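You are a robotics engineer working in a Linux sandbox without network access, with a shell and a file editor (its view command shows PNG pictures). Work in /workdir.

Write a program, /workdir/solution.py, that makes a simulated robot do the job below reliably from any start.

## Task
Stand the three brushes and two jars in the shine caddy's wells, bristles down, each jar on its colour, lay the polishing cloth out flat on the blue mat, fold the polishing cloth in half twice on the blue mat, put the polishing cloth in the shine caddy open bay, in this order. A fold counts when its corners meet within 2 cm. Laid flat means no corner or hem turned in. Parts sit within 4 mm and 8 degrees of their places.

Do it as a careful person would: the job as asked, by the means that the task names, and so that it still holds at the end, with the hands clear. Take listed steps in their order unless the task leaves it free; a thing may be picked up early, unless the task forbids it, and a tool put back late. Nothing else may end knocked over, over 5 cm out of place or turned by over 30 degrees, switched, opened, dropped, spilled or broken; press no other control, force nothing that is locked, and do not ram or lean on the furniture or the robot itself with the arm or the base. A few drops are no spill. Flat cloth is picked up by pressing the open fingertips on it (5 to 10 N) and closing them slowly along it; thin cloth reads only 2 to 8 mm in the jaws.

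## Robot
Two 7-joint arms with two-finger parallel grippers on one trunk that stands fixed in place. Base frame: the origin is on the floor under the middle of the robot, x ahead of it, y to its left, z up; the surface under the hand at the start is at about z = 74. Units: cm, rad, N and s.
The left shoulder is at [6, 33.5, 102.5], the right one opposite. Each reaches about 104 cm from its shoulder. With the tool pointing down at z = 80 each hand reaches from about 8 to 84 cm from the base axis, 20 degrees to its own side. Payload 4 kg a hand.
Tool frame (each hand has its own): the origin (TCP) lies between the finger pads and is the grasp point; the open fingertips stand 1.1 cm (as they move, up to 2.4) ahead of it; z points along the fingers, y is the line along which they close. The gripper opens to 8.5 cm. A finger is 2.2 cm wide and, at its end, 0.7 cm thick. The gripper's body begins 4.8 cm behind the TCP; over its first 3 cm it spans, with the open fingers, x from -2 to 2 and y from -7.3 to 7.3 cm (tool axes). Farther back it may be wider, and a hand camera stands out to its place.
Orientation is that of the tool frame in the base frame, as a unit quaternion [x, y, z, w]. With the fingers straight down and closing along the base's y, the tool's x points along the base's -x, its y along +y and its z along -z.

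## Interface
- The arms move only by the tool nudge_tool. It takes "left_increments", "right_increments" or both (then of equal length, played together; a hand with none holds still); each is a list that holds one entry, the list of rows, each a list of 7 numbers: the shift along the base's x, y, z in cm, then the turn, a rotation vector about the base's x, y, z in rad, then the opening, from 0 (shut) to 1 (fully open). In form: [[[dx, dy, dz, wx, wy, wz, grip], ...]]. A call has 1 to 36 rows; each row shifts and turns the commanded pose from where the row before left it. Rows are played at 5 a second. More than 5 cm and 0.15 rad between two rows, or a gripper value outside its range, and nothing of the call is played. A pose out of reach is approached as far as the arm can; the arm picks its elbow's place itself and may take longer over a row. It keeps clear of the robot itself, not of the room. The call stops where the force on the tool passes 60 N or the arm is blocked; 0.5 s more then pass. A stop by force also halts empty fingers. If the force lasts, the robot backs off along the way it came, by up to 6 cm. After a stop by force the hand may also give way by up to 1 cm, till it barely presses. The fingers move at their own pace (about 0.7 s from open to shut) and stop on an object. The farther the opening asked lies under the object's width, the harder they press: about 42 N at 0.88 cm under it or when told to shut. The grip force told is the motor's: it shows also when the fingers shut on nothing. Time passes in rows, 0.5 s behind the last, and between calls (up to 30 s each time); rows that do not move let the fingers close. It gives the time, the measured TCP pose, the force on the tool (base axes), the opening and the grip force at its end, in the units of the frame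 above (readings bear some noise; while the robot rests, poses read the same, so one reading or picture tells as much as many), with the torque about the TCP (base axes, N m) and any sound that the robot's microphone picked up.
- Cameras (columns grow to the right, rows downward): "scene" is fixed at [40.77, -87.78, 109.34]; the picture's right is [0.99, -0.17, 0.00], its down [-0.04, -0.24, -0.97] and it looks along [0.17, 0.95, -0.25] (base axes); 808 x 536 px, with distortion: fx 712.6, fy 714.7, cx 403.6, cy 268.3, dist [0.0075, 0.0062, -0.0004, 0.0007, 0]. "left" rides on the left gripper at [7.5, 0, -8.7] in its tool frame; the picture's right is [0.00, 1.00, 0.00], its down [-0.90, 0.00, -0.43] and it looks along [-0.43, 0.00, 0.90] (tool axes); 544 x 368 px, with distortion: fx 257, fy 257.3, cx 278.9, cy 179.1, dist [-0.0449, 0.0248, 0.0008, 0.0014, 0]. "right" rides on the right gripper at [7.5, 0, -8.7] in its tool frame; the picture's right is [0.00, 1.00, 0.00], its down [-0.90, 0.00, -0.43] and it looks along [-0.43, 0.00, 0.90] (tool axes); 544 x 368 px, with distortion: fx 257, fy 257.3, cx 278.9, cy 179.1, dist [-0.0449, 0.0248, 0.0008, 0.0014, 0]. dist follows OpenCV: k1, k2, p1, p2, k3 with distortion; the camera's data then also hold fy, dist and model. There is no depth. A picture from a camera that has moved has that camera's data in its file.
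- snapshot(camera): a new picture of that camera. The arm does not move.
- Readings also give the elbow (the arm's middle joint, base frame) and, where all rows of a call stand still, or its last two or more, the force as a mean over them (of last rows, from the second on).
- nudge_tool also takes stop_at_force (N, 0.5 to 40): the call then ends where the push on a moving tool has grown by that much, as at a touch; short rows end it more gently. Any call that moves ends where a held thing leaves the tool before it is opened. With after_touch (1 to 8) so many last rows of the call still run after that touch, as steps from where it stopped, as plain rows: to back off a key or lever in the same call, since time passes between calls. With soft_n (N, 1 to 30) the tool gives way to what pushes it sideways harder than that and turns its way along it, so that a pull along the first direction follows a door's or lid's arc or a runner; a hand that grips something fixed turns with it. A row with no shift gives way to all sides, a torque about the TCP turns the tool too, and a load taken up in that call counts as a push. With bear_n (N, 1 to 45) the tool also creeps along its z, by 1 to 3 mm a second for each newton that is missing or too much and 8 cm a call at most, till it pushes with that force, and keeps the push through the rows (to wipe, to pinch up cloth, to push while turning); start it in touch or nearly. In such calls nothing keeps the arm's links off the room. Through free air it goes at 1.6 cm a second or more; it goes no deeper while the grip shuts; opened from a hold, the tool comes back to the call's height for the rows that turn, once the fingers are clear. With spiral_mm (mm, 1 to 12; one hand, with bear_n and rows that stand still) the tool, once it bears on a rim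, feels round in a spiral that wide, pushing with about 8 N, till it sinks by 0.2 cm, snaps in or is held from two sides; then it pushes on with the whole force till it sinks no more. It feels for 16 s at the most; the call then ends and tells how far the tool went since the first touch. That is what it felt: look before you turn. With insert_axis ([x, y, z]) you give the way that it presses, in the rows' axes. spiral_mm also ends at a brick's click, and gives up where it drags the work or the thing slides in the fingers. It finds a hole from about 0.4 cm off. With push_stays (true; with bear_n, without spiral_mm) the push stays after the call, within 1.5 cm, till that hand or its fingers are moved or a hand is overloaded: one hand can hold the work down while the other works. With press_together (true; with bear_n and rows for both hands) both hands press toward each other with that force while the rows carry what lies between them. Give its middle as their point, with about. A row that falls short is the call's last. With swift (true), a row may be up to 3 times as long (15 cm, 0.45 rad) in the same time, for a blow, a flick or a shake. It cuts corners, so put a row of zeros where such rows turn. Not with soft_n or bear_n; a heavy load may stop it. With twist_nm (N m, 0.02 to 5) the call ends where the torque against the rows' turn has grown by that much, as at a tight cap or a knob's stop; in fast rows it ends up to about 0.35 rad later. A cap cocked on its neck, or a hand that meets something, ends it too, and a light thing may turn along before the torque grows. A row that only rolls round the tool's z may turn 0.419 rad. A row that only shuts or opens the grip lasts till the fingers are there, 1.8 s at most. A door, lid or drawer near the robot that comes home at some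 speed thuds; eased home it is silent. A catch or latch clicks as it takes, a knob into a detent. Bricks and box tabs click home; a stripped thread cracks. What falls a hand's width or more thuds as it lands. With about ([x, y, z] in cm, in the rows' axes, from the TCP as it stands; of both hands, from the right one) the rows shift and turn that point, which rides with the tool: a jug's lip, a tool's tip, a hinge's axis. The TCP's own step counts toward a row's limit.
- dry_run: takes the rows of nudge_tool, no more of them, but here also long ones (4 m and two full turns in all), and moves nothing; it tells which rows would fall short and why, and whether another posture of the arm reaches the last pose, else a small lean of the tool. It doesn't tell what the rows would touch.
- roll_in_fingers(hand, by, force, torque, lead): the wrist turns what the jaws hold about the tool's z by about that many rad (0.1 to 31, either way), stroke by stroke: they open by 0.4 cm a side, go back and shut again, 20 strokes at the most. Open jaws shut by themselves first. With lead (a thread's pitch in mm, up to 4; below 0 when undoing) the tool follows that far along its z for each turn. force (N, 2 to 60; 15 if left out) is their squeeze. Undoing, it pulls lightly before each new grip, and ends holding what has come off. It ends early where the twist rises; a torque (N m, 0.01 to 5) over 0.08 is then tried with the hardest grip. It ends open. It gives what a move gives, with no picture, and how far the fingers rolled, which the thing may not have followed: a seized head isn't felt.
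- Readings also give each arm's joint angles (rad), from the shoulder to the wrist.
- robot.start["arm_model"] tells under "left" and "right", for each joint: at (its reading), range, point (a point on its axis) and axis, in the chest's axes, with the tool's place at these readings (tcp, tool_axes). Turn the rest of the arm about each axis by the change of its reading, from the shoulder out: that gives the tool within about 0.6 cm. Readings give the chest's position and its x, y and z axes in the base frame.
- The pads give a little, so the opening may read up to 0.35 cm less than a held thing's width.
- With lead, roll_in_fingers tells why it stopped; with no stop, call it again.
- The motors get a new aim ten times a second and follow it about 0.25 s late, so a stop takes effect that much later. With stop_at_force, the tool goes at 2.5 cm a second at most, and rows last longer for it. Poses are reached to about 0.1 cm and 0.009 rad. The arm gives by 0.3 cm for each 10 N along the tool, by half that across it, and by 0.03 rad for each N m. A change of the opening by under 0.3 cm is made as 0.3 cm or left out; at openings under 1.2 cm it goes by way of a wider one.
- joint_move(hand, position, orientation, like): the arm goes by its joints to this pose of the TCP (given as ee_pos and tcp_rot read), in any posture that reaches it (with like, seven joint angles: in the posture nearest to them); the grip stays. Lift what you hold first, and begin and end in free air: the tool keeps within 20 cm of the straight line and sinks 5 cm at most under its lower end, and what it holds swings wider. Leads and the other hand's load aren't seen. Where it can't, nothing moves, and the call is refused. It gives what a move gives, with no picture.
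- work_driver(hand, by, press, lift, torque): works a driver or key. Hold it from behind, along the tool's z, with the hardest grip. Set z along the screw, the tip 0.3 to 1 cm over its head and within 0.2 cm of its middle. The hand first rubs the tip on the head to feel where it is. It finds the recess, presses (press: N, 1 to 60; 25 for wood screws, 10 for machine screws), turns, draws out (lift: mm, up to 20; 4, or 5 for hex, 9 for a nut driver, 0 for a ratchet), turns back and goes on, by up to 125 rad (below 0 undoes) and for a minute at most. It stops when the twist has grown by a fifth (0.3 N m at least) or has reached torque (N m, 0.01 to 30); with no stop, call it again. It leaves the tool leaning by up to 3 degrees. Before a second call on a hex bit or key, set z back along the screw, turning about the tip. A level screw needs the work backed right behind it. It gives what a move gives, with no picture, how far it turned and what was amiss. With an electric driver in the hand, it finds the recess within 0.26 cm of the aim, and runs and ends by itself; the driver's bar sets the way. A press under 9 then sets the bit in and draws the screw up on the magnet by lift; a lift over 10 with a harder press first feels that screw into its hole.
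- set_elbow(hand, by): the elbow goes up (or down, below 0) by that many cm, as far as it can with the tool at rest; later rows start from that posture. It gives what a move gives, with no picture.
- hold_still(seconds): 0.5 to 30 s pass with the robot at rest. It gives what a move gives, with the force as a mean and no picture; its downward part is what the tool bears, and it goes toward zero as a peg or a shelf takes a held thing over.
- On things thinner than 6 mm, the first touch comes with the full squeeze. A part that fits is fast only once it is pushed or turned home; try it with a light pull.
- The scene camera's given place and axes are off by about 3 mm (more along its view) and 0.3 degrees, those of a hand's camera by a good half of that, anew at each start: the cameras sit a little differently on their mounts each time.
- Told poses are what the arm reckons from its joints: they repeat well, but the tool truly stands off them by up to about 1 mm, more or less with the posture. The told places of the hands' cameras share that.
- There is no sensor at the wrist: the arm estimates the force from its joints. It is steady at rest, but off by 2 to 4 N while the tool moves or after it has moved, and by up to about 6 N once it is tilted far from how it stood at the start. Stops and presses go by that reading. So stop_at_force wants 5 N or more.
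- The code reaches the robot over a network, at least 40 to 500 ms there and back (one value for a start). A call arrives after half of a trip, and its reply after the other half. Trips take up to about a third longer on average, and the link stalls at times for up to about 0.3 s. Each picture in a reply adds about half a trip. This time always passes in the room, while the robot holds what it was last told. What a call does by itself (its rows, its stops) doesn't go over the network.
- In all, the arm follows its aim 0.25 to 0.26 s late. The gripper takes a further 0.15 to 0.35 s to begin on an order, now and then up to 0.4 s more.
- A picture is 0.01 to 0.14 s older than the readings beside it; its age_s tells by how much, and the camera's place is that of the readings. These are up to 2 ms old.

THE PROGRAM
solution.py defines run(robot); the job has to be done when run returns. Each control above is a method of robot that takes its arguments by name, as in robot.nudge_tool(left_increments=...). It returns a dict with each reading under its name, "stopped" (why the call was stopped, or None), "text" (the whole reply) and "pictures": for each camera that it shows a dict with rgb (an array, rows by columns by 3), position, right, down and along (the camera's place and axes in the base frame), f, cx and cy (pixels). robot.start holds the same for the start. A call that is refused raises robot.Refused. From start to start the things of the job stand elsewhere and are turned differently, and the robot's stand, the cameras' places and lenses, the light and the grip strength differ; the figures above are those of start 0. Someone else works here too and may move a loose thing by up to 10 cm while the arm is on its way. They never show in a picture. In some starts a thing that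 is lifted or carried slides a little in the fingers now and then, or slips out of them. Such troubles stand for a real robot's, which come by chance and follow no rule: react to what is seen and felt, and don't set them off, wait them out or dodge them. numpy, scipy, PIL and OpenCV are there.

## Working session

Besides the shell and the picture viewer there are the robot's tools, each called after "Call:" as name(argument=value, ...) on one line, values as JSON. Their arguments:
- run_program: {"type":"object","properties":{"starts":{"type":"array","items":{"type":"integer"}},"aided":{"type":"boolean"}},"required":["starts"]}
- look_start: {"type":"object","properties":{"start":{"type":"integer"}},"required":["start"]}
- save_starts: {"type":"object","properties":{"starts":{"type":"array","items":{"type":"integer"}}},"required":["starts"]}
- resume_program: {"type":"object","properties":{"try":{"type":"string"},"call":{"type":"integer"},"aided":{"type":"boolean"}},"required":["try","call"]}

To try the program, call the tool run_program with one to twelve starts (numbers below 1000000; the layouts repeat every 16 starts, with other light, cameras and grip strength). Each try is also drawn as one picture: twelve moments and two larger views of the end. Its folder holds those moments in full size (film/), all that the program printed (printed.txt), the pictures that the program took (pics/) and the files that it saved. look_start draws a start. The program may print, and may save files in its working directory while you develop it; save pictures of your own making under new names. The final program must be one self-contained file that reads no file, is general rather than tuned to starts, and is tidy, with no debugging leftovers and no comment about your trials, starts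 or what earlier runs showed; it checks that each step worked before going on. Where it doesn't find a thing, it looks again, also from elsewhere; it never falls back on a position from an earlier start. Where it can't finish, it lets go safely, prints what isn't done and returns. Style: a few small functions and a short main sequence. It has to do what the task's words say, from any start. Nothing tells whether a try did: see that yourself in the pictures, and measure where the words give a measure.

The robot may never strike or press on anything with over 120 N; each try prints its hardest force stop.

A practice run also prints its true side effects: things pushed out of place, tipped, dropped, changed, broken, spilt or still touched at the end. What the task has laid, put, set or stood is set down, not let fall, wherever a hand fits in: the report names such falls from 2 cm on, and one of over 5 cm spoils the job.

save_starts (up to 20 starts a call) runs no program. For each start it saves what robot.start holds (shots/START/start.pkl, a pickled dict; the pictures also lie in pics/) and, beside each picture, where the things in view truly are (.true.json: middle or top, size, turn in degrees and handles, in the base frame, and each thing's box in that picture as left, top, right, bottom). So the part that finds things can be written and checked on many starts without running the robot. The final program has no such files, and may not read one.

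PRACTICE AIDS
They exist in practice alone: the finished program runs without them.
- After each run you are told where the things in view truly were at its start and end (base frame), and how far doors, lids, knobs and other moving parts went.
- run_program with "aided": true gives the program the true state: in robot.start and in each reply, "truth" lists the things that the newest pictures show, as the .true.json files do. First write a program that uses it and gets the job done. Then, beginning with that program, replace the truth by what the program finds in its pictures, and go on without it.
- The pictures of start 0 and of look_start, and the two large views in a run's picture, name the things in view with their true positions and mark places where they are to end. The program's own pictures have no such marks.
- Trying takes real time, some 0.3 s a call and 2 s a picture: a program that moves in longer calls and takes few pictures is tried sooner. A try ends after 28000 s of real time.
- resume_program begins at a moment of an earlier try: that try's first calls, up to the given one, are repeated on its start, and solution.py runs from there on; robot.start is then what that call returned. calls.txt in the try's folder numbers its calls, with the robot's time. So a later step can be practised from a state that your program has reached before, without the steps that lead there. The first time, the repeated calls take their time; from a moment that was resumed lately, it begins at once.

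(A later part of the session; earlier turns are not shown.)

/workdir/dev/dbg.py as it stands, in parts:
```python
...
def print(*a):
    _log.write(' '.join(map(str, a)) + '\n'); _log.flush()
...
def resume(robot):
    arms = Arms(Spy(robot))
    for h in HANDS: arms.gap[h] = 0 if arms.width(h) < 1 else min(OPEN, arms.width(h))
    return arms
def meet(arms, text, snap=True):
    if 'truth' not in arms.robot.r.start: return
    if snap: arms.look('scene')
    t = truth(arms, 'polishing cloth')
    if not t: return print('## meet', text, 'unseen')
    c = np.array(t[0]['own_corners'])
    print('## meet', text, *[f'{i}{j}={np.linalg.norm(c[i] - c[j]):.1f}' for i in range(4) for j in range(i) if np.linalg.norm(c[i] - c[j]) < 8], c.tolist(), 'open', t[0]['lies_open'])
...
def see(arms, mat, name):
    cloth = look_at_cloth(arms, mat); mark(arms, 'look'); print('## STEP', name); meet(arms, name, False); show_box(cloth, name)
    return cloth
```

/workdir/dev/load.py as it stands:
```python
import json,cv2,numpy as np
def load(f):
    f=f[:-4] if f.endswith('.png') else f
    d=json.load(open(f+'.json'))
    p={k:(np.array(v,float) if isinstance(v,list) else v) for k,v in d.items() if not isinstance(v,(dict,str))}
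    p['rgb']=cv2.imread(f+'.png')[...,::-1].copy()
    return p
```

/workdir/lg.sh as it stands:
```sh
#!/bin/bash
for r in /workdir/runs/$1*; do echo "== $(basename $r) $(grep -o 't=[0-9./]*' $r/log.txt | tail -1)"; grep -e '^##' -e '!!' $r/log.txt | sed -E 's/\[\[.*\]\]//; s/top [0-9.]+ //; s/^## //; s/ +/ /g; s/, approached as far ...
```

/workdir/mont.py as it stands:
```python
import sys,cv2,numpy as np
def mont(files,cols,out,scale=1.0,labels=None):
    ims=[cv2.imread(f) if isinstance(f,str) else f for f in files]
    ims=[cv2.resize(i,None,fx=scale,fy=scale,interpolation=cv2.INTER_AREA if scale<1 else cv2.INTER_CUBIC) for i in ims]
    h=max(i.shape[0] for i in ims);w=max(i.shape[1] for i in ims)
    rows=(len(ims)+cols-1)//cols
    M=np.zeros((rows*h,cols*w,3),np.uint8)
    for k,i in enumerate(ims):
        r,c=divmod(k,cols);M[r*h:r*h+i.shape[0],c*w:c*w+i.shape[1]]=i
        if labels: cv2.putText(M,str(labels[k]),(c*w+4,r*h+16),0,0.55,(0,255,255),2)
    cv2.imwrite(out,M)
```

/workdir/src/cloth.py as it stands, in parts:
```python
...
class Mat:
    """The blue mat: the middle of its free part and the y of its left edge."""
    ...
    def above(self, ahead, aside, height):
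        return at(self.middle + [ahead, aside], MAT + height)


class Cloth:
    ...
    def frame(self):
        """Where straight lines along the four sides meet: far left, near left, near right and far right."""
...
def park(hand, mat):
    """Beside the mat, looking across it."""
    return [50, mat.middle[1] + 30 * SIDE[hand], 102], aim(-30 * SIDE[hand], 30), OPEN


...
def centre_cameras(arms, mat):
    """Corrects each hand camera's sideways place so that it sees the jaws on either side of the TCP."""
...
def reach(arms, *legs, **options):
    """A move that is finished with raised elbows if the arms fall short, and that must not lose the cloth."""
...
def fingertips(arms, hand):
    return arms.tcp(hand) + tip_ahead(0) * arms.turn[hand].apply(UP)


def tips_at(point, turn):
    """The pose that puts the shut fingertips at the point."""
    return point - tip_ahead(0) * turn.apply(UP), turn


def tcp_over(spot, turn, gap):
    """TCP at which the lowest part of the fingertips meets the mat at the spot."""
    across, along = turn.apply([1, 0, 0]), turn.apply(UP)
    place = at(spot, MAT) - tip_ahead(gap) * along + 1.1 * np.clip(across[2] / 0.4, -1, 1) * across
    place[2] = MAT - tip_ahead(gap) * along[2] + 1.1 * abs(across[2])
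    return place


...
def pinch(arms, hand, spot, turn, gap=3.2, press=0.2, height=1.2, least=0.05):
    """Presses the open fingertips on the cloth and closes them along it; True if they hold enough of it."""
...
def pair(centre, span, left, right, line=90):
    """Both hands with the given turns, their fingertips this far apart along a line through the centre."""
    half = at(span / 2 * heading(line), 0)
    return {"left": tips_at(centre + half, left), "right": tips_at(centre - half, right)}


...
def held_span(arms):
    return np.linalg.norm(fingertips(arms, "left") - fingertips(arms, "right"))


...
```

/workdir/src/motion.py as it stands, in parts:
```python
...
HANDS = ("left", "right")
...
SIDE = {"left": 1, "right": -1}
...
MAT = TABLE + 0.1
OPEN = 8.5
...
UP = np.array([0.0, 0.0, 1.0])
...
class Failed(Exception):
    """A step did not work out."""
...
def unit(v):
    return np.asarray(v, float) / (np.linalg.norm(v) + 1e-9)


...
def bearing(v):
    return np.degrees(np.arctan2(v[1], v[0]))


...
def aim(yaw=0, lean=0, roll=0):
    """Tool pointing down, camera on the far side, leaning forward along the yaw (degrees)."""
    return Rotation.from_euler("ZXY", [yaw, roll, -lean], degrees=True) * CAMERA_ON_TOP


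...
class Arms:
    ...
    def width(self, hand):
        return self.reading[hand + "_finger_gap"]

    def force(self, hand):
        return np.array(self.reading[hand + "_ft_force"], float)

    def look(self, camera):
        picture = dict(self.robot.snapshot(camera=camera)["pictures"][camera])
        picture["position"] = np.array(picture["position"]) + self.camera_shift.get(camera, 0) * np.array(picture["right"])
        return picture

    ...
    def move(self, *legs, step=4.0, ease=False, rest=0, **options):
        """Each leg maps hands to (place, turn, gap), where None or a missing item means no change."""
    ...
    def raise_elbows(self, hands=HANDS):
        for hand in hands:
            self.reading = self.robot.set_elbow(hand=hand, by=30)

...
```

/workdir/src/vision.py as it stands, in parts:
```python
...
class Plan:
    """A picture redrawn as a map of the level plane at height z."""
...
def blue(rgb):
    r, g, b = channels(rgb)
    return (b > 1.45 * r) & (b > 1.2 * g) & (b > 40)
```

```bash
cd /workdir; grep -n -i -E 'slip|slid' runs/066_start28/calls.txt | head; sed -n 1,12p runs/066_start28/calls.txt | cut -c1-200; grep -n -B6 -A3 'joint 1 at its end' runs/066_start23/log.txt | head -24 | cut -c1-330
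```

```text
1 3.2 s nudge_tool
2 5.3 s nudge_tool
3 7.1 s nudge_tool
4 7.3 s snapshot
5 11.5 s nudge_tool
6 11.8 s snapshot
7 12.2 s snapshot
8 14.7 s nudge_tool
9 16.7 s nudge_tool
10 17.0 s snapshot
11 17.4 s snapshot
12 19.8 s set_elbow
69-[44] t=88.4/210 r p=[50.58, -20.27, 92.61] a=[25, 45, 0] f=[-0.7, 1.8, 0.0] gap=4.56 e=[23, -50, 137] q=[2.3, -0.6, 1.9, 2.4, 2.3, 0.5, -1.9]
70-[45] t=92.0/220 r p=[61.91, -3.23, 100.07] a=[20, 30, 0] f=[-1.5, 0.3, 0.0] gap=8.53 e=[33, -35, 135] q=[3.0, -0.7, 2.0, 1.5, 1.1, 0.9, -0.9]
71-[46] snap right
72-[47] t=93.8/225
73-   !! ['right hand out of reach, approached as far as the arm can: row 1']
74-[48] t=96.5/233 r p=[64.28, 0.01, 95.69] a=[15, 29, 0] f=[-0.6, 0.4, -0.5] gap=3.21 e=[43, -35, 123] q=[3.1, -1.1, 1.7, 1.5, 1.5, 1.3, -1.1]
75:   !! ['right hand out of reach, approached as far as the arm can: row 2 (row 2: joint 1 at its end (1 is at the shoulder); shor']
76-[49] t=99.6/241
77-   !! ['left hand out of reach, approached as far as the arm can: row 1']
78-[50] t=100.8/245
79-   !! ['right hand out of reach, approached as far as the arm can: row 1']
80-[51] t=101.9/248 r p=[64.28, 0.02, 95.7] a=[15, 29, 0] f=[-0.4, 0.3, -0.4] gap=3.21 e=[43, -35, 123] q=[3.1, -1.1, 1.7, 1.5, 1.5, 1.3, -1.1]
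81:   !! ['right hand out of reach, approached as far as the arm can: row 1 (row 1: joint 1 at its end (1 is at the shoulder); shor']
82-## trouble the hands cannot get there
83-[52] t=103.5/252 r p=[64.28, 0.03, 95.71] a=[15, 29, 0] f=[-0.4, 0.4, -0.3] gap=4.51 e=[43, -35, 123] q=[3.1, -1.1, 1.7, 1.5, 1.5, 1.3, -1.1]
84-[53] t=104.8/256 r p=[61.28, -5.94, 95.82] a=[15, 30, 0] f=[-0.3, 0.5, 0.2] gap=4.51 e=[41, -41, 124] q=[2.9, -1.1, 1.6, 1.7, 1.5, 1.3, -1.2]
--
129-[81] snap right
130-[82] snap scene
131-## trailed 37.2 {'l': (3, 1.2)} [[81.7, 7.8, 74.5], [57.0, 1.1, 74.2], [74.1, -1.0, 74.2], [88.4, 10.6, 89.2]] open 0.42 top 89.2 edges [25.6 17.2 23.7 16.4]
132-[83] t=163.4/377
133-   !! ['right hand out of reach, approached as far as the arm can: row 1']
134-[84] t=166.1/384 r p=[54.62, 1.17, 87.37] a=[27, 20, 0] f=[-0.2, 1.9, -1.2] gap=3.24 e=[46, -35, 117] q=[3.1, -1.2, 1.6, 1.7, 1.6, 1.4, -1.1]
135:   !! ['right hand out of reach, approached as far as the arm can: row 4 (row 4: joint 1 at its end (1 is at the shoulder); shor']
```

```bash
cd /workdir; grep -E '^## (look|took corner|laid diag)' runs/066_start28/log.txt | cut -c1-200;  for s in 18 21 26 27; do echo == $s; grep -B4 -A1 'trouble the cloth slipped' runs/066_start$s/log.txt | sed -E 's/ e=\[[^]]*\] q=\[[^]]*\]//g' | cut -c1-230; done; python3 dev/sel.py 066_start28 'look' 5 10 300 2>&1 | tail -1; cat dev/sel.py
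```

```text
## look {} [[63.2, 4.9, 74.2], [62.9, -0.8, 74.2], [78.3, -0.5, 74.4], [77.1, 9.5, 74.7]] open 0.27 top 79.4 edges [ 5.7 15.4 10.1 14.6]
## laid diagonal {'l': (0, 1.9), 'r': (2, 1.5)} [[55.4, 25.6, 77.2], [74.9, 1.4, 75.0], [56.0, -9.4, 76.8], [77.3, 14.0, 74.5]] open 0.51 top 79.6 edges [31.2 21.8 31.7 24.9]
## took corner {'l': (0, 1.9), 'r': (3, 2.1)} [[55.5, 25.6, 77.2], [75.0, 1.4, 75.0], [59.5, -12.3, 74.1], [76.9, 13.2, 74.2]] open 0.51 top 79.6 edges [31.2 20.7 30.9 24.9]
## look {} [[58.9, 19.5, 74.2], [66.1, 11.4, 74.6], [61.9, -9.5, 74.3], [65.2, 15.1, 74.0]] open 0.37 top 79.7 edges [10.8 21.3 24.8  7.7]
## look {} [[63.5, 22.8, 74.5], [53.3, 20.3, 74.2], [57.6, -1.8, 74.2], [65.2, 15.1, 74.0]] open 0.31 top 80.3 edges [10.5 22.5 18.5  7.9]
## look {} [[75.0, 20.0, 74.2], [59.3, 15.8, 74.2], [57.6, -1.8, 74.2], [65.2, 15.1, 74.0]] open 0.29 top 79.0 edges [16.3 17.7 18.5 11. ]
## look {} [[59.6, 21.5, 74.5], [65.5, 1.8, 74.2], [78.9, 7.9, 75.2], [65.2, 15.1, 74.0]] open 0.3 top 81.2 edges [20.6 14.8 15.5  8.5]
## look {} [[57.2, 17.8, 74.5], [61.0, -0.9, 74.3], [74.3, 4.7, 74.4], [65.2, 15.0, 74.0]] open 0.3 top 80.5 edges [19.1 14.4 13.7  8.5]
## look {} [[58.1, 14.8, 74.2], [56.5, 1.4, 74.2], [67.5, 10.0, 74.2], [64.5, 12.9, 74.0]] open 0.24 top 79.3 edges [13.5 14.   4.2  6.7]
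## look {} [[57.9, 13.9, 74.4], [62.3, 5.8, 74.6], [78.5, 4.8, 75.2], [64.4, 12.9, 74.0]] open 0.23 top 79.3 edges [ 9.2 16.2 16.3  6.6]
## look {} [[62.9, 0.2, 74.5], [72.0, 8.6, 75.3], [62.2, 3.2, 74.2], [64.4, 12.9, 74.0]] open 0.27 top 78.9 edges [12.4 11.2  9.9 12.8]
## look {} [[62.4, 0.3, 74.5], [70.4, 10.0, 75.1], [61.5, 2.8, 74.4], [63.6, 13.7, 74.0]] open 0.28 top 79.8 edges [12.6 11.5 11.1 13.5]
== 18
[71] snap scene
## took corner {'l': (1, 1.1), 'r': (2, 1.7)} [[59.3, 23.3, 74.3], [77.8, -2.5, 74.9], [56.3, -14.3, 76.8], [72.9, 10.6, 74.9]] open 0.56 top 78.0 edges [31.8 24.6 30.  18.6]
[72] t=130.9/395 l p=[63.73, 12.64, 111.93] a=[-25, 40, 0] f=[-1.8, 0.5, 1.9] gap=0.2 r p=[63.71, -6.59, 111.95] a=[25, 40, 0] f=[-0.9, 0.1, 2.8] gap=0.2
[73] t=133.3/402 STOP l p=[63.75, 15.31, 111.96] a=[-25, 40, 0] f=[-1.8, -4.6, 0.3] gap=0.03 r p=[63.63, -9.29, 111.93] a=[25, 40, 0] f=[-1.3, 2.0, 2.4] gap=0.2
## trouble the cloth slipped out of the fingers
[74] t=135.1/407 l p=[63.79, 15.43, 111.96] a=[-25, 40, 0] f=[-2.0, -0.7, -0.2] gap=4.49
== 21
## took near 20.7 {'l': (0, 2.2), 'r': (3, 2.5)} [[57.7, 18.7, 74.7], [86.0, 15.7, 74.2], [84.3, -9.2, 74.3], [54.5, -5.3, 74.2]] open 0.87 top 75.8 edges [28.5 25.  30.1 24.2]
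[88] t=178.5/454 l p=[64.92, 14.29, 112.15] a=[-90, 25, 20] f=[-1.8, -0.8, -3.0] gap=0.24 r p=[64.84, -8.27, 111.99] a=[90, 25, -20] f=[1.0, 0.2, 0.0] gap=0.12
[89] t=181.7/464 STOP l p=[87.24, 14.21, 110.41] a=[-90, 25, 52] f=[-1.8, -1.3, -1.5] gap=0.24 r p=[87.3, -8.25, 110.32] a=[91, 25, -52] f=[0.7, -0.9, 0.8] gap=0.0
   !! ['stopped in row 13 (right hand): the held thing left the tool; the commanded pose is now the measured one']
## trouble the cloth slipped out of the fingers
[90] t=183.6/470 r p=[87.31, -8.24, 110.28] a=[91, 25, -52] f=[0.6, -0.9, 0.8] gap=4.56
== 26
[54] snap scene
## took corner {'l': (1, 1.9), 'r': (2, 1.6)} [[56.7, 21.8, 74.4], [75.4, -2.8, 74.2], [55.8, -14.3, 77.6], [74.6, 4.8, 74.2]] open 0.48 top 79.6 edges [30.9 23.  27.  24.7]
[55] t=92.1/243 STOP l p=[74.1, -1.94, 83.41] a=[-5, 24, 0] f=[-0.8, -1.0, 1.1] gap=0.0 r p=[56.23, -13.97, 84.88] a=[25, 45, 0] f=[0.6, -0.6, 0.2] gap=0.32
   !! ['stopped in row 3 (left hand): the held thing left the tool; the commanded pose is now the measured one']
## trouble the cloth slipped out of the fingers
[56] t=93.7/248 l p=[74.11, -1.94, 83.41] a=[-5, 24, 0] f=[-0.8, -0.8, 1.0] gap=4.51
== 27
[320] snap scene
## hanging 21.0 {'l': (2, 2.6), 'r': (1, 2.5)} [[90.6, -6.0, 76.6], [90.2, -10.0, 108.7], [89.8, 15.8, 108.4], [92.2, 16.3, 80.3]] open 0.09 top 109.6 edges [32.4 25.8 28.2 22.7]
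[321] t=552.1/1304 STOP l p=[63.86, 14.29, 84.98] a=[-90, 25, 18] f=[-0.2, 1.6, 0.9] gap=0.21 r p=[63.82, -8.84, 85.11] a=[90, 25, -18] f=[-0.4, 0.4, 0.7] gap=0.0
   !! ['stopped in row 26 (right hand): the held thing left the tool; the commanded pose is now the measured one']
## trouble the cloth slipped out of the fingers
[322] t=553.7/1309 r p=[63.82, -8.81, 85.12] a=[90, 25, -18] f=[-0.4, 0.4, 0.5] gap=4.48
"""python3 dev/sel.py run 'regex of marks' [cols] : montage of the pictures taken at the matching marks (scene) or just before (hand)."""
import sys,glob,os,re,cv2,numpy as np
sys.path[:0]=['.','dev']
exec(open('src/motion.py').read()+open('src/vision.py').read())
from load import *; from mont import *
ims=[];names=[]
cols=int(sys.argv[3]) if len(sys.argv)>3 else 5
per=int(sys.argv[4]) if len(sys.argv)>4 else cols
S=int(sys.argv[5]) if len(sys.argv)>5 else 280
for R in sorted(glob.glob('runs/'+sys.argv[1]+'*')):
    snaps=[];n0=len(ims)
    files=sorted([x for x in glob.glob(R+'/pics/*.png') if '000_' not in x],key=lambda x:int(os.path.basename(x).split('_')[0]))
    for l in open(R+'/log.txt'):
        m=re.match(r'\[(\d+)\] snap (\w+)',l)
        if m: snaps.append(m.group(2))
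        if l.startswith('##') and re.search(sys.argv[2],l) and len(ims)-n0<per:
            k=len(snaps)-1
            if re.search('look|trailed|hand',l):
                while snaps[k]=='scene': k-=1
            f=files[k+len(files)-sum(1 for x in open(R+'/log.txt') if '] snap ' in x)]
            p=load(f); m=green(p['rgb']).astype(np.uint8); m=cv2.morphologyEx(m,cv2.MORPH_OPEN,np.ones((5,5),np.uint8))
            n,lab,st,c=cv2.connectedComponentsWithStats(m)
            if n<2: continue
            x,y,w,h,_=st[1+np.argmax(st[1:,4])]; s=int(max(w,h)*1.15)+20
            ims.append(cv2.resize(cv2.getRectSubPix(p['rgb'],(s,s),(x+w/2,y+h/2))[...,::-1],(S,S),interpolation=cv2.INTER_CUBIC))
            names.append('s'+R.split('start')[-1]+' '+os.path.basename(f)[:3]+' '+l[3:].split('{')[0][:14])
    while (len(ims)-n0)%cols: ims.append(np.zeros((S,S,3),np.uint8)); names.append('')
mont(ims,cols,'v/a.png',1.0,names)
```

```bash
cd /workdir; cat dev/e29.py; cat src/vision.py; cat r.sh mk.sh; cat dev/pm.py; python3 - <<'E'
import json,glob
for s in range(16):
    f=glob.glob(f'/workdir/shots/{s}/pics/000_scene.true.json')
    if not f: continue
    t=json.load(open(f[0]))
    print(s,[ (x['name'],x.get('top'),x.get('size')) for x in t if any(k in x['name'] for k in('mat','table','bench','desk'))])
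E
```

```text
def lay_packet(arms, place, yaw):
    span = held_span(arms)
    def pose(ahead, height, tilt):
        return facing(place + at(ahead * heading(yaw), height), span, tilt, 32, yaw + 90)
    start = (fingertips(arms, "left") + fingertips(arms, "right")) / 2
    V = {'old': [(16.5, 19.5, 25), (16, 15, 25), (12.5, 13.2, 25), (5, 5.5, 20), (1.8, 2.6, 10), (0, 1.5, 10)],
         'comb': [(26, 19.5, 35), (26, 16.3, 35), (20, 14.5, 35), (14, 12, 35), (6, 6, 35), (2, 3, 35), (0, 2, 35)],
         'bay': [(19, 19.5, 25), (19, 16, 25), (13, 13.5, 25), (5.5, 7, 30), (2, 3.4, 35), (0, 2, 35)]}
    reach(arms, facing(at(start + [6 * (start[0] < 63), 0, 0], place[2] + 19.5), span, 15, 32), step=2)
    for name in ORDER.pop(0):
        path = V[name]
        reach(arms, pose(*path[0]), ease=True, rest=4, step=2)
        meet(arms, "hang")
        reach(arms, *[pose(*p) for p in path[1:]], step=1.5, rest=1)
        meet(arms, "laid " + name)
        print('##', arms.force('left'), arms.force('right'))
    arms.move({hand: (None, None, 2.6) for hand in HANDS}, rest=1)
    reach(arms, {hand: (arms.place[hand] - 3 * arms.turn[hand].apply(UP) + [-1, 0, 1],) for hand in HANDS},
          {hand: (arms.place[hand] + [-4, 6 * SIDE[hand], 14],) for hand in HANDS})
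ORDER = [['old', 'comb', 'bay'], ['bay']]
def run(robot):
    arms = resume(robot)
    mat = Mat(*MATS)
    print('## mat', mat.middle, mat.left)
    centre_cameras(arms, mat)
    cloth = see(arms, mat, 'start')
    cloth = neaten(arms, mat, cloth)
    fold_lengthwise(arms, mat, cloth)
    cloth = see(arms, mat, 'f1')
    fold_crosswise(arms, mat, cloth)
    cloth = see(arms, mat, 'f2')
    take_packet(arms, mat, cloth)
    lay_packet(arms, mat.above(-13.5, 0, 0), 0)
    cloth = see(arms, mat, 'moved')
MATS = ([70.8, 3.0], 21.0)

# ---------------------------------------------------------------- pictures

def project(picture, points):
    """Pixel coordinates of points given in the base frame."""
    ray = np.asarray(points, float) - picture["position"]
    depth = np.maximum(ray @ picture["along"], 1e-3)
    x = np.clip(ray @ picture["right"] / depth, -2, 2)
    y = np.clip(ray @ picture["down"] / depth, -2, 2)
    k1, k2, p1, p2, k3 = picture["dist"]
    r2 = x * x + y * y
    gain = 1 + r2 * (k1 + r2 * (k2 + r2 * k3))
    u = x * gain + 2 * p1 * x * y + p2 * (r2 + 2 * x * x)
    v = y * gain + 2 * p2 * x * y + p1 * (r2 + 2 * y * y)
    return np.stack([picture["f"] * u + picture["cx"], picture["fy"] * v + picture["cy"]], -1)


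def rays(picture, pixels):
    """Unit directions in the base frame of the lines of sight through the pixels."""
    lens = np.array([[picture["f"], 0, picture["cx"]], [0, picture["fy"], picture["cy"]], [0, 0, 1]])
    flat = cv2.undistortPoints(np.asarray(pixels, float).reshape(-1, 1, 2), lens, np.asarray(picture["dist"], float))
    sight = flat[:, 0] @ np.array([picture["right"], picture["down"]]) + picture["along"]
    return sight / np.linalg.norm(sight, axis=1, keepdims=True)


def sample(picture, points):
    """Colours that the picture shows at a 2-D array of points; black outside it."""
    pixels = project(picture, points).astype(np.float32)
    return cv2.remap(picture["rgb"], pixels[..., 0], pixels[..., 1], cv2.INTER_LINEAR)


class Plan:
    """A picture redrawn as a map of the level plane at height z."""

    def __init__(self, picture, z, low, high, cell=0.1):
        self.low, self.cell = np.array(low, float), cell
        x, y = np.meshgrid(np.arange(low[0], high[0], cell), np.arange(low[1], high[1], cell))
        self.xy = np.dstack([x, y])
        self.rgb = sample(picture, np.dstack([x, y, np.full_like(x, z)]))

    def lookup(self, layer, spots):
        """The values of a layer of this map at spots given in cm."""
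        cells = np.clip(np.round((spots - self.low) / self.cell).astype(int), 0, np.array(layer.shape[1::-1]) - 1)
        return layer[cells[..., 1], cells[..., 0]]

    def outlines(self, mask, least_area):
        """Outlines of the mask's patches in cm, the largest first."""
        mask = cv2.morphologyEx(mask.astype(np.uint8), cv2.MORPH_OPEN, np.ones((3, 3), np.uint8))
        found = cv2.findContours(mask, cv2.RETR_EXTERNAL, cv2.CHAIN_APPROX_NONE)[0]
        found = [c[:, 0] * self.cell + self.low for c in found]
        return sorted((c for c in found if area(c) > least_area), key=area, reverse=True)


def area(outline):
    return cv2.contourArea(outline.astype(np.float32))


def disc(radius):
    return cv2.getStructuringElement(cv2.MORPH_ELLIPSE, (2 * radius + 1, 2 * radius + 1))


def channels(rgb):
    return cv2.split(cv2.GaussianBlur(rgb, (0, 0), 1.0).astype(np.float32) + 4)


def green(rgb):
    r, g, b = channels(rgb)
    return (g > 1.17 * r) & (g > 1.04 * b) & (g > 25)


def blue(rgb):
    r, g, b = channels(rgb)
    return (b > 1.45 * r) & (b > 1.2 * g) & (b > 40)

#!/bin/bash
cd /workdir; R=$(ls -d runs/* | tail -1); echo $R; grep -v '^\[.*snap' $R/log.txt | grep -e '^##' -e '!!' ${2:+-e "$2"} | grep -v "as far as the arm can: row 1'" | sed -E 's/^## meet (\[[^]]*\]).*/   meet \1/; s/ top [0-9.]+//; s/, approached as far as the arm can//' | tr -d "'" | cut -c1-200 | tail -${1:-30}
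#!/bin/bash
cd /workdir; cat src/motion.py src/vision.py src/shapes.py src/parts.py src/cloth.py $(ls src/fold.py 2>/dev/null) dev/dbg.py "$@" > solution.py; python3 -c "import solution" ; rm -f log.txt; date
"""python3 dev/pm.py RUNDIR first count cols [x0 y0 w]: montage of a run's pictures; scene pictures cropped."""
import sys,glob,cv2,os
sys.path[:0]=['.','dev']
from mont import *
R=glob.glob('runs/'+sys.argv[1]+'*')[0]
fs=sorted([f for f in glob.glob(R+'/pics/*.png') if '000_' not in f],key=lambda x:int(os.path.basename(x).split('_')[0]))
a,n,cols=map(int,sys.argv[2:5]); x0,y0,w=map(int,sys.argv[5:8]) if len(sys.argv)>5 else (330,230,300)
fs=fs[a:][:n]
ims=[]
for f in fs:
    im=cv2.imread(f)
    if 'scene' in f: im=im[y0:y0+w*368//544,x0:x0+w]
    ims.append(cv2.resize(im,(480,325),interpolation=cv2.INTER_CUBIC))
mont(ims,cols,'v/a.png',1.0,[os.path.basename(f) for f in fs])Traceback (most recent call last):
  File "<stdin>", line 6, in <module>
  File "<stdin>", line 6, in <genexpr>
TypeError: string indices must be integers, not 'str'
```

View /workdir/start0/pics/000_scene.png

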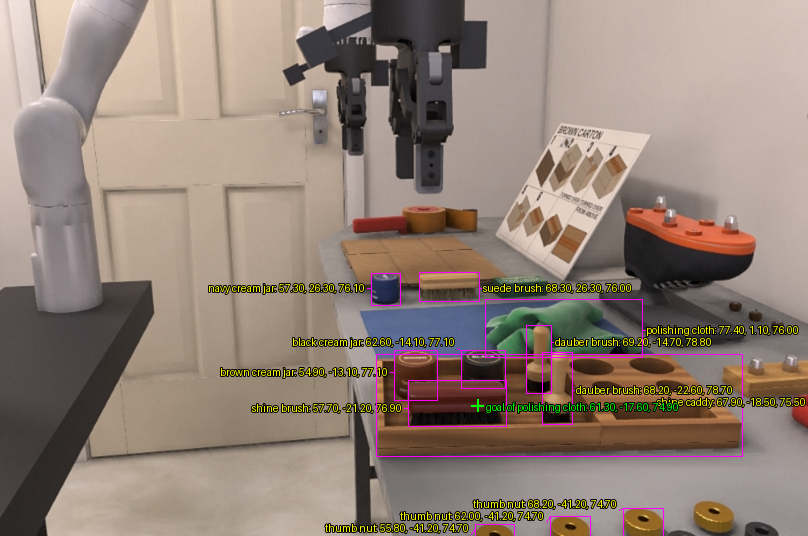

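```bash
cd /workdir; cat dev/load.py mont.py; cat > dev/t_edge.py <<'E'
import sys,glob,os,cv2,numpy as np
sys.path[:0]=['.','dev']
exec(open('src/motion.py').read()+open('src/vision.py').read())
from load import *; from mont import *
ims=[];names=[]
for R in sorted(glob.glob('runs/066*'))+sorted(glob.glob('runs/063*')):
    f=sorted([x for x in glob.glob(R+'/pics/*left.png') if '000_' not in x],key=lambda x:int(os.path.basename(x).split('_')[0]))[0]
    p=load(f); P=Plan(p,74,(40,-8),(58,22),0.1)
    m=blue(P.rgb); xm=P.xy[0,np.argmax(m.mean(0)>0.4),0]
    s=np.log(cv2.GaussianBlur(P.rgb,(0,0),1).astype(float)+10); d=np.linalg.norm(np.median(s[:,3:]-s[:,:-3],0),axis=1); x=P.xy[0,:-3,0]+0.15
    d2=d*(x<xm-1)*(x>43)
    print(R[5:],xm.round(1),x[d2.argmax()].round(1),d2.max().round(2))
    ims.append(np.ascontiguousarray(P.rgb[...,::-1])); names.append(R[14:])
mont(ims,8,'v/a.png',0.9,names)
E
python3 dev/t_edge.py
```

```text
import json,cv2,numpy as np
def load(f):
    f=f[:-4] if f.endswith('.png') else f
    d=json.load(open(f+'.json'))
    p={k:(np.array(v,float) if isinstance(v,list) else v) for k,v in d.items() if not isinstance(v,(dict,str))}
    p['rgb']=cv2.imread(f+'.png')[...,::-1].copy()
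    return p
import sys,cv2,numpy as np
def mont(files,cols,out,scale=1.0,labels=None):
    ims=[cv2.imread(f) if isinstance(f,str) else f for f in files]
    ims=[cv2.resize(i,None,fx=scale,fy=scale,interpolation=cv2.INTER_AREA if scale<1 else cv2.INTER_CUBIC) for i in ims]
    h=max(i.shape[0] for i in ims);w=max(i.shape[1] for i in ims)
    rows=(len(ims)+cols-1)//cols
    M=np.zeros((rows*h,cols*w,3),np.uint8)
    for k,i in enumerate(ims):
        r,c=divmod(k,cols);M[r*h:r*h+i.shape[0],c*w:c*w+i.shape[1]]=i
        if labels: cv2.putText(M,str(labels[k]),(c*w+4,r*h+16),0,0.55,(0,255,255),2)
    cv2.imwrite(out,M)
066_start18 52.8 49.2 0.16
066_start19 52.5 48.9 0.14
066_start20 52.9 49.3 0.14
066_start21 52.3 48.7 0.11
066_start22 52.2 48.7 0.24
066_start23 52.4 48.8 0.19
066_start24 52.7 49.1 0.22
066_start26 52.3 48.8 0.21
066_start27 52.8 49.1 0.12
066_start28 52.4 48.9 0.11
066_start29 52.9 49.2 0.17
066_start30 52.6 48.9 0.18
063_start10 52.7 49.0 0.1
063_start11 52.7 49.1 0.13
063_start12 52.6 49.1 0.3
063_start13 52.7 49.0 0.15
063_start14 52.8 49.1 0.18
063_start2 52.5 48.8 0.22
063_start3 52.7 49.0 0.19
063_start4 52.5 48.8 0.27
063_start5 52.7 49.2 0.22
063_start6 52.7 49.0 0.15
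063_start7 52.8 48.9 0.17
063_start8 52.4 48.9 0.19
```

View /workdir/v/a.png

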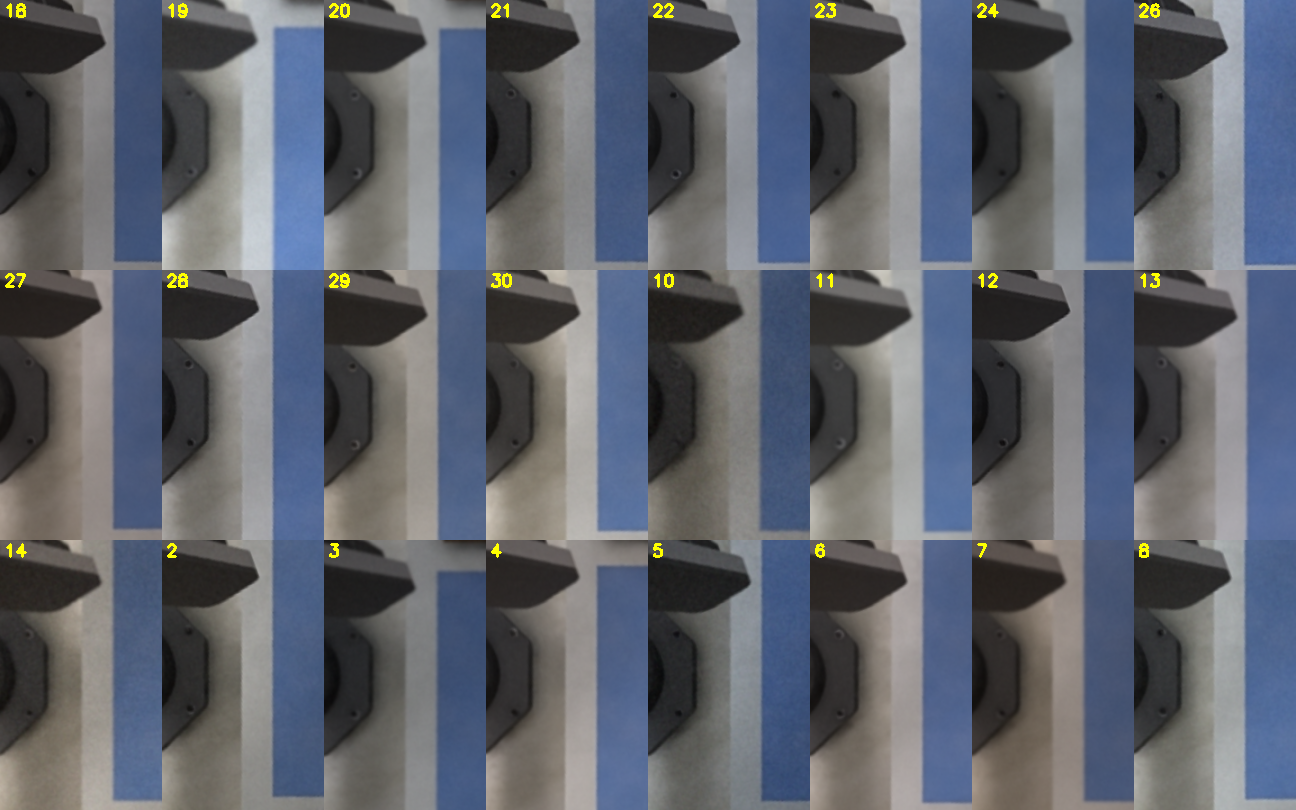

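```bash
cd /workdir; cp src/cloth.py dev/cloth_v9.py; cp src/fold.py dev/fold_v4.py; cat > dev/e30.py <<'E'
EDGE = 48.7
def fold_lengthwise(arms, mat, cloth):
    far_left, near_left, near_right, far_right = cloth.frame()
    far, near = (far_left + far_right) / 2, (near_left + near_right) / 2
    along = unit(far - near)
    reach(arms, {"left": park("left", mat)})
    for hand, spot, lean in (("right", near + 0.9 * along, 25), ("left", far - 2.4 * along, 38)):
        turn = aim(bearing(along), lean)
        over = tcp_over(spot, turn, GAP)
        arms.raise_elbows([hand])
        reach(arms, {hand: (over + [-2, 5 * SIDE[hand], 10], turn, GAP)}, {hand: (over + 3 * UP,)})
        if not any(pinch(arms, hand, spot, turn, GAP, press, least=0.145) for press in (0.25, 0.4)):
            raise Failed("the cloth's edge could not be pinched")
        if hand == "right":
            reach(arms, {hand: tips_at(fingertips(arms, hand) + 0.5 * UP, aim(0, 25, 25))})
    span = held_span(arms)
    def line(aside, height, ahead=-0.7):
        return pair(mat.above(ahead, aside, height), span, aim(0, 40), aim(0, 25, 25), 0)
    reach(arms, line(0, 14), step=2)
    reach(arms, line(9, 14), ease=True, rest=4, step=1.5)
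    meet(arms, "hang1")
    reach(arms, line(8, 11.5), line(4, 9.6), line(-1.5, 4.6), line(-4.5, 2.2), line(-6, 1.3), step=1.5)
    meet(arms, "laid1")
    reach(arms, line(-6.5, 1.3, EDGE - 3 + 0.9 + span / 2 - mat.middle[0]), step=1, rest=1)
    meet(arms, "slid")
    arms.move({hand: (None, None, 2.5) for hand in HANDS}, rest=1)
    reach(arms, {hand: (arms.place[hand] + [0, -1, 4],) for hand in HANDS},
          {hand: (arms.place[hand] + [-4, 12 * SIDE[hand], 12],) for hand in HANDS})
GAP = 2.2
def flat_grip(x, y, height, tilt, gap=None):
    return {"right": (*tips_at(np.array([x, y, MAT + height]), aim(90, 10, -tilt)), gap)}
def take_by_faces(arms, y):
    reach(arms, flat_grip(EDGE - 5, y, 12, 50, 6.5), flat_grip(EDGE - 6, y, -1, 68), flat_grip(EDGE - 0.6, y, -1, 68), step=2)
    arms.look('right'); arms.look('left')
    reach(arms, flat_grip(EDGE - 0.6, y, 0.45, 68, 4), flat_grip(EDGE - 0.6, y, 0.45, 68, 0), rest=2)
    print('## w', arms.width('right'), arms.force('right'))
    meet(arms, 'gripped')
def run(robot):
    arms = resume(robot)
    mat = Mat([70.8, 3.0], 21.0)
    centre_cameras(arms, mat)
    cloth = see(arms, mat, 'start')
    fold_lengthwise(arms, mat, cloth)
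    cloth = see(arms, mat, 'f1')
    y = cloth.frame()[1:3, 1].mean()
    reach(arms, {'left': ([54, y + 16, 90], aim(-75, 35), OPEN)})
    take_by_faces(arms, y)
    x0 = 55
    reach(arms, flat_grip(51, y, 6, 58), flat_grip(56, y, 20, 30), flat_grip(x0 - 1, y, 33, 10), step=2, rest=4)
    meet(arms, 'hang2')
    reach(arms, flat_grip(x0 - 1, y, 30, 10), flat_grip(x0 + 3, y, 28.5, 5), flat_grip(x0 + 17.5, y, 14.5, 5), step=1.5, rest=1)
    meet(arms, 'half'); arms.look('left')
    reach(arms, flat_grip(x0 + 15, y, 12.5, 12), flat_grip(x0 + 10, y, 9.5, 30), flat_grip(x0 + 5.5, y, 5.5, 50), step=1.2, rest=1)
    meet(arms, 'back'); arms.look('left')
    reach(arms, flat_grip(x0 + 2.3, y, 1.8, 58), step=1, rest=1)
    meet(arms, 'down'); arms.look('left')
    arms.move({'right': (None, None, 1.4)}, rest=1)
    reach(arms, flat_grip(x0 - 2, y, 2.8, 58), step=1)
    reach(arms, flat_grip(x0 - 4, y, 12, 40))
    meet(arms, 'free'); arms.look('left')
    cloth = see(arms, mat, 'f2')
E
./mk.sh dev/e30.py
```

```text
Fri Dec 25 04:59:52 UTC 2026
```

Call:
resume_program(try="061_start11", call=81, aided=true)

```text
start 11: the program crashed; ended at 213 s after 39 calls; force stops 0; side effects: none; picture: runs/067_start11/film.png
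truly, at the start (base frame, cm): black cream jar middle [65.2, -23.6, 76.9], turned 0.0 degrees; brown cream jar middle [57.4, -23.6, 76.9], turned 0.0 degrees; dauber brush middle [71.8, -23.3, 78.7], turned -90.0 degrees; dauber brush middle [71.8, -31.3, 78.7], turned -90.0 degrees; shine brush middle [61.2, -31.3, 76.8], turned 0.0 degrees; polishing cloth middle [78.1, -6.7, 76.0], its own corners [[73.6, 1.4, 74.2], [69.3, -7.6, 74.5], [84.9, -9.7, 74.2], [84.1, 0.9, 74.3]], 24% lying open; blue mat top [70.8, 3.0, 74.1], turned -90.0 degrees; shine caddy open bay top [64.3, -27.3, 74.8], turned 0.0 degrees; navy cream jar middle [57.3, 26.3, 76.1], turned -90.0 degrees; thumb nut middle [55.8, -41.2, 74.7], turned -90.0 degrees; suede brush middle [68.3, 26.3, 76.0], turned -2.0 degrees; spacer middle [55.8, -46.8, 75.7], turned -90.0 degrees; thumb nut middle [62.0, -41.2, 74.7], turned -90.0 degrees; spacer middle [62.0, -46.8, 75.7], turned -90.0 degrees; sole brush middle [56.3, -56.5, 76.0], turned -88.0 degrees; thumb nut middle [68.2, -41.2, 74.7], turned -90.0 degrees
truly, at the end (base frame, cm): black cream jar middle [65.2, -23.6, 76.9], turned 0.0 degrees; brown cream jar middle [57.4, -23.6, 76.9], turned 0.0 degrees; dauber brush middle [71.8, -23.3, 78.7], turned -90.0 degrees; dauber brush middle [71.8, -31.3, 78.7], turned -90.0 degrees; shine brush middle [61.2, -31.3, 76.8], turned 0.0 degrees; polishing cloth middle [60.7, 1.9, 74.0], its own corners [[77.1, 7.0, 74.2], [47.4, 8.1, 70.1], [47.0, 8.3, 70.5], [76.9, 6.8, 74.5]], 46% lying open; blue mat top [70.8, 3.0, 74.1], turned -90.0 degrees; navy cream jar middle [57.3, 26.3, 76.1], turned -90.0 degrees; suede brush middle [68.3, 26.3, 76.0], turned -2.0 degrees; brown carton right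 bottom flap middle [58.3, 40.5, 74.5], turned to -0.0 degrees (shut 90.0, open 0.0); brown carton back bottom flap middle [57.9, 44.0, 75.2], turned to 0.0 degrees (shut 90.0, open 0.0); lace box middle [81.0, 26.3, 75.3], turned 2.0 degrees; brown carton back wall middle [67.3, 44.0, 75.2], turned to 178.0 degrees (shut 90.0, open 0.0); brown carton right top flap middle [76.3, 40.5, 74.5], turned to -0.0 degrees (shut 90.0, open 0.0); brown carton back top flap middle [76.7, 44.0, 75.2], turned to 0.0 degrees (shut 90.0, open 0.0); shine caddy middle [71.0, -27.3, 75.4], turned 0.0 degrees
truly, parts that move: brown carton right bottom flap turns from 90 (shut) to 0 (open) degrees: -0 at the start, -0 to -0 on the way, -0 at the end; brown carton right wall turns from 90 (shut) to 0 (open) degrees: 2 at the start, 2 to 2 on the way, 2 at the end; brown carton back bottom flap turns from 90 (shut) to 0 (open) degrees: 0 at the start, 0 to 0 on the way, 0 at the end; brown carton back wall turns from 90 (shut) to 0 (open) degrees: 178 at the start, 178 to 178 on the way, 178 at the end; brown carton right top flap turns from 90 (shut) to 0 (open) degrees: -0 at the start, -0 to -0 on the way, -0 at the end; brown carton back top flap turns from 90 (shut) to 0 (open) degrees: 0 at the start, 0 to 0 on the way, 0 at the end
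Traceback (most recent call last):
  File "solution.py", line 1408, in run
    take_by_faces(arms, y)
    ~~~~~~~~~~~~~^^^^^^^^^
  File "solution.py", line 1396, in take_by_faces
    reach(arms, flat_grip(EDGE - 0.6, y, 0.45, 68, 4), flat_grip(EDGE - 0.6, y, 0.45, 68, 0), rest=2)
    ~~~~~^^^^^^^^^^^^^^^^^^^^^^^^^^^^^^^^^^^^^^^^^^^^^^^^^^^^^^^^^^^^^^^^^^^^^^^^^^^^^^^^^^^^^^^^^^^^
  File "solution.py", line 768, in reach
    raise Failed("the cloth slipped out of the fingers")
<run_path>.Failed: the cloth slipped out of the fingers
```

```bash
cd /workdir; ./r.sh 40
```

```text
runs/067_start11
## jaws [1.3900000000000006, -1.5500000000000007]
## jaws [1.4600000000000006, -1.5000000000000007]
## look {} [[85.8, -8.5, 74.5], [53.5, -9.7, 74.2], [53.5, 15.9, 74.2], [85.8, 16.1, 74.2]] open 0.98 edges [32.3 25.6 32.3 24.6]
## STEP start
## meet start [[85.8, -8.5, 74.5], [53.5, -9.7, 74.2], [53.5, 15.9, 74.2], [85.8, 16.1, 74.2]] open 0.98
## box start [69.8  3.5] [32.6 24.9 31.8 24.8] [0.8 0.1 0.3 0.1] [25.4 33.3] 799
## w r 0.16
## w l 0.16
## meet hang1 21=1.4 30=0.4 [[85.1, 11.2, 75.7], [53.5, 13.1, 76.0], [53.1, 14.3, 76.5], [85.1, 11.5, 76.0]] open 0.1
## meet laid1 21=0.2 30=0.4 [[85.6, 8.2, 74.2], [52.9, 8.7, 74.4], [53.0, 8.8, 74.5], [85.6, 8.0, 74.5]] open 0.49
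## meet slid 21=0.2 30=0.4 [[77.1, 7.0, 74.2], [45.6, 7.7, 71.1], [45.6, 7.8, 71.3], [76.9, 6.8, 74.5]] open 0.47
## look {} [[77.1, 7.0, 74.2], [47.4, 8.1, 70.1], [47.1, 8.3, 70.5], [76.9, 6.8, 74.5]] open 0.46 edges [30.   0.5 30.1  0.4]
## STEP f1
## meet f1 21=0.5 30=0.4 [[77.1, 7.0, 74.2], [47.4, 8.1, 70.1], [47.1, 8.3, 70.5], [76.9, 6.8, 74.5]] open 0.46
## box f1 [62.7  1.7] [29.2 12.6 28.  13. ] [1.  0.3 0.1 0.3] [13.1 29.3] 362
```

```bash
cd /workdir; tail -9 runs/067_start11/log.txt | cut -c1-300; python3 dev/pm.py 067 -9 9 3 300 230 400
```

```text
## look {} [[77.1, 7.0, 74.2], [47.4, 8.1, 70.1], [47.1, 8.3, 70.5], [76.9, 6.8, 74.5]] open 0.46 top 75.3 edges [30.   0.5 30.1  0.4]
## STEP f1
## meet f1 21=0.5 30=0.4 [[77.1, 7.0, 74.2], [47.4, 8.1, 70.1], [47.1, 8.3, 70.5], [76.9, 6.8, 74.5]] open 0.46
## box f1 [62.7  1.7] [29.2 12.6 28.  13. ] [1.  0.3 0.1 0.3] [13.1 29.3] 362
[35] t=204.8/91 l p=[53.93, 18.14, 90.06] a=[-75, 35, 0] f=[1.7, 1.3, 0.1] gap=8.52 e=[28, 38, 138] q=[-0.2, 0.6, -0.2, 1.8, -0.7, 0.7, 1.9]
[36] t=210.8/94 r p=[45.97, 1.71, 73.82] a=[91, 9, -68] f=[1.2, -0.8, -1.3] gap=6.52 e=[32, -2, 113] q=[0.9, 1.3, -0.4, 2.1, 2.3, 1.6, -1.6]
[37] snap right
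[38] snap left
[39] t=213.1/98 r p=[45.95, 1.72, 75.26] a=[91, 10, -68] f=[0.7, -1.3, -1.5] gap=0.0 e=[32, -2, 115] q=[0.9, 1.3, -0.4, 2.2, 2.3, 1.6, -1.6]
```

View /workdir/v/a.png

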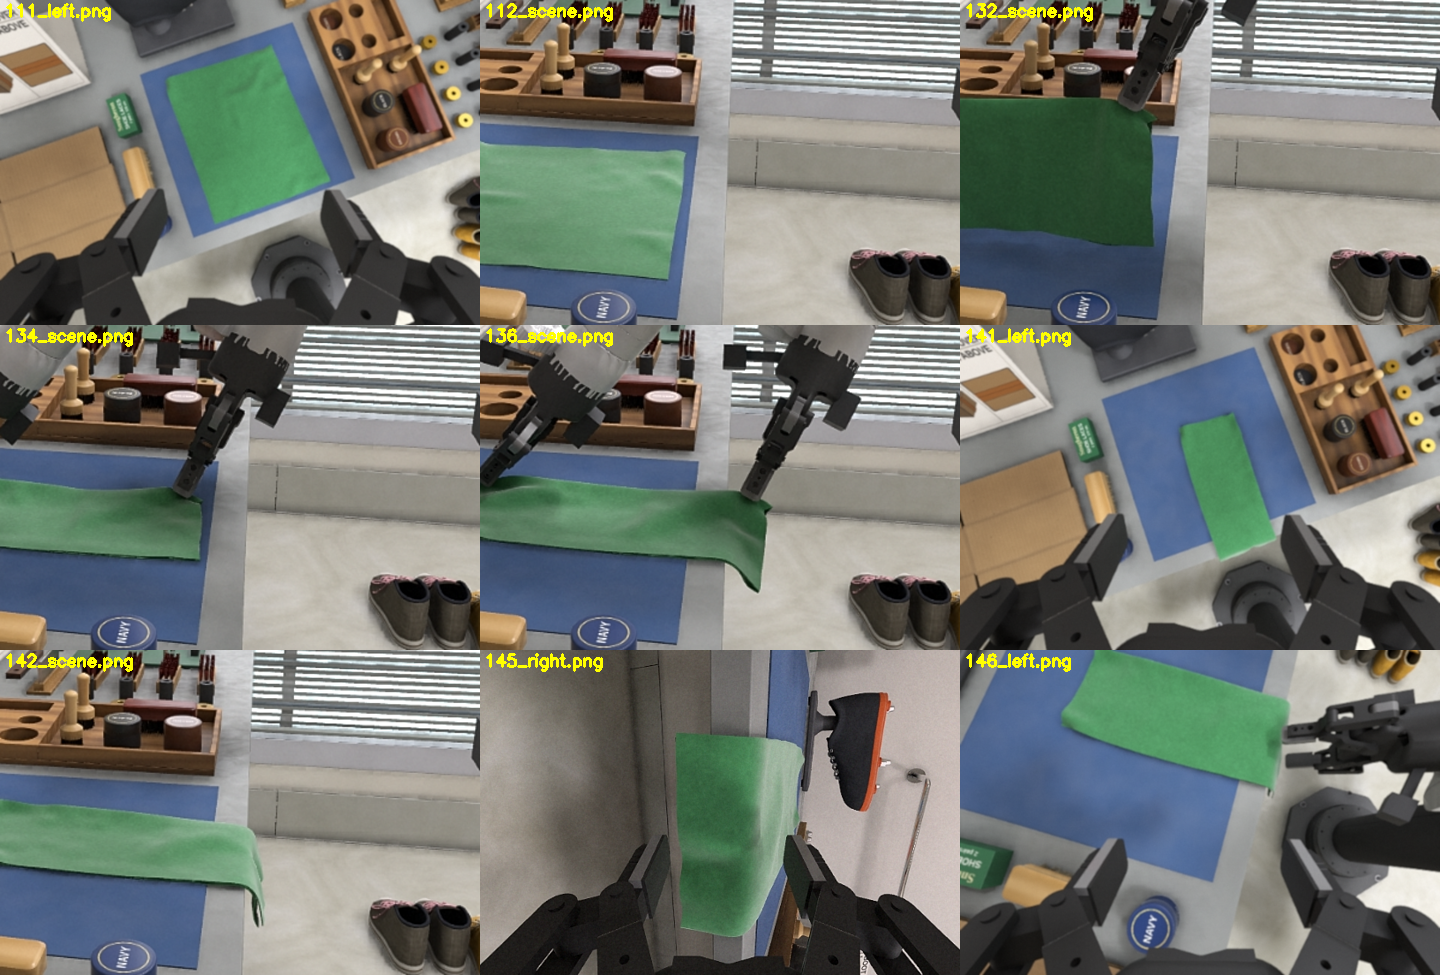

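```bash
cd /workdir; python3 - <<'E'
s=open('dev/e30.py').read()
s=s.replace("EDGE - 3 + 0.9 + span / 2","EDGE - 2.5 + 2.2 + span / 2")
s=s.replace("flat_grip(EDGE - 5, y, 12, 50, 6.5), flat_grip(EDGE - 6, y, -1, 68), flat_grip(EDGE - 0.6, y, -1, 68), step=2)","flat_grip(EDGE - 5, y, 12, 50, 7.5), flat_grip(EDGE - 5, y, -1.8, 76), flat_grip(EDGE + 1.0, y, -1.8, 76), step=2)")
s=s.replace("reach(arms, flat_grip(EDGE - 0.6, y, 0.45, 68, 4), flat_grip(EDGE - 0.6, y, 0.45, 68, 0), rest=2)","reach(arms, flat_grip(EDGE + 1.0, y, 0.3, 76), flat_grip(EDGE + 0.2, y, 0.5, 76, 4), flat_grip(EDGE - 0.2, y, 0.9, 76, 2.2), rest=2, step=1)\n    arms.look('right'); arms.look('left')\n    reach(arms, flat_grip(EDGE - 0.2, y, 0.6, 76, 0), rest=2)")
s=s.replace("flat_grip(x0 - 1, y, 33, 10)","flat_grip(x0 - 1, y, 33.5, 10)").replace("flat_grip(x0 - 1, y, 30, 10), flat_grip(x0 + 3, y, 28.5, 5), flat_grip(x0 + 17.5, y, 14.5, 5)","flat_grip(x0 - 1, y, 30.5, 10), flat_grip(x0 + 3, y, 29, 5), flat_grip(x0 + 17.5, y, 15, 5)")
open('dev/e30.py','w').write(s)
E
./mk.sh dev/e30.py; grep -n 'snap scene' runs/067_start11/log.txt; sed -n '100,140p' runs/067_start11/calls.txt | tr '\n' ';'; grep -B3 'meet laid1' runs/067_start11/log.txt | cut -c1-200
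```

```text
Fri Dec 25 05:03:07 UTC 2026
9:[7] snap scene
36:[24] snap scene
39:[26] snap scene
42:[28] snap scene
49:[34] snap scene
100 180.2 s nudge_tool;101 182.0 s nudge_tool;102 182.7 s nudge_tool;103 184.7 s nudge_tool;104 188.0 s nudge_tool;105 188.1 s snapshot;106 191.6 s nudge_tool;107 191.7 s snapshot;108 194.5 s nudge_tool;109 194.5 s snapshot;110 195.9 s nudge_tool;111 198.0 s nudge_tool;112 200.4 s nudge_tool;113 202.1 s nudge_tool;114 202.2 s snapshot;115 202.3 s snapshot;116 204.8 s nudge_tool;117 210.8 s nudge_tool;118 210.8 s snapshot;119 210.9 s snapshot;120 213.1 s nudge_tool;## meet hang1 21=1.4 30=0.4 [[85.1, 11.2, 75.7], [53.5, 13.1, 76.0], [53.1, 14.3, 76.5], [85.1, 11.5, 76.0]] open 0.1
[25] t=191.6/66 l p=[82.8, -3.06, 77.26] a=[0, 40, 0] f=[2.0, 0.4, 1.4] gap=0.16 e=[34, 2, 111] q=[0.9, 1.4, 0.9, 0.8, -0.8, 0.6, -0.3] r p=[54.79, -3.95, 77.3] a=[0, 25, 25] f=[0.4, -0.8, 0.7] gap=0.
[26] snap scene
## meet laid1 21=0.2 30=0.4 [[85.6, 8.2, 74.2], [52.9, 8.7, 74.4], [53.0, 8.8, 74.5], [85.6, 8.0, 74.5]] open 0.49
```

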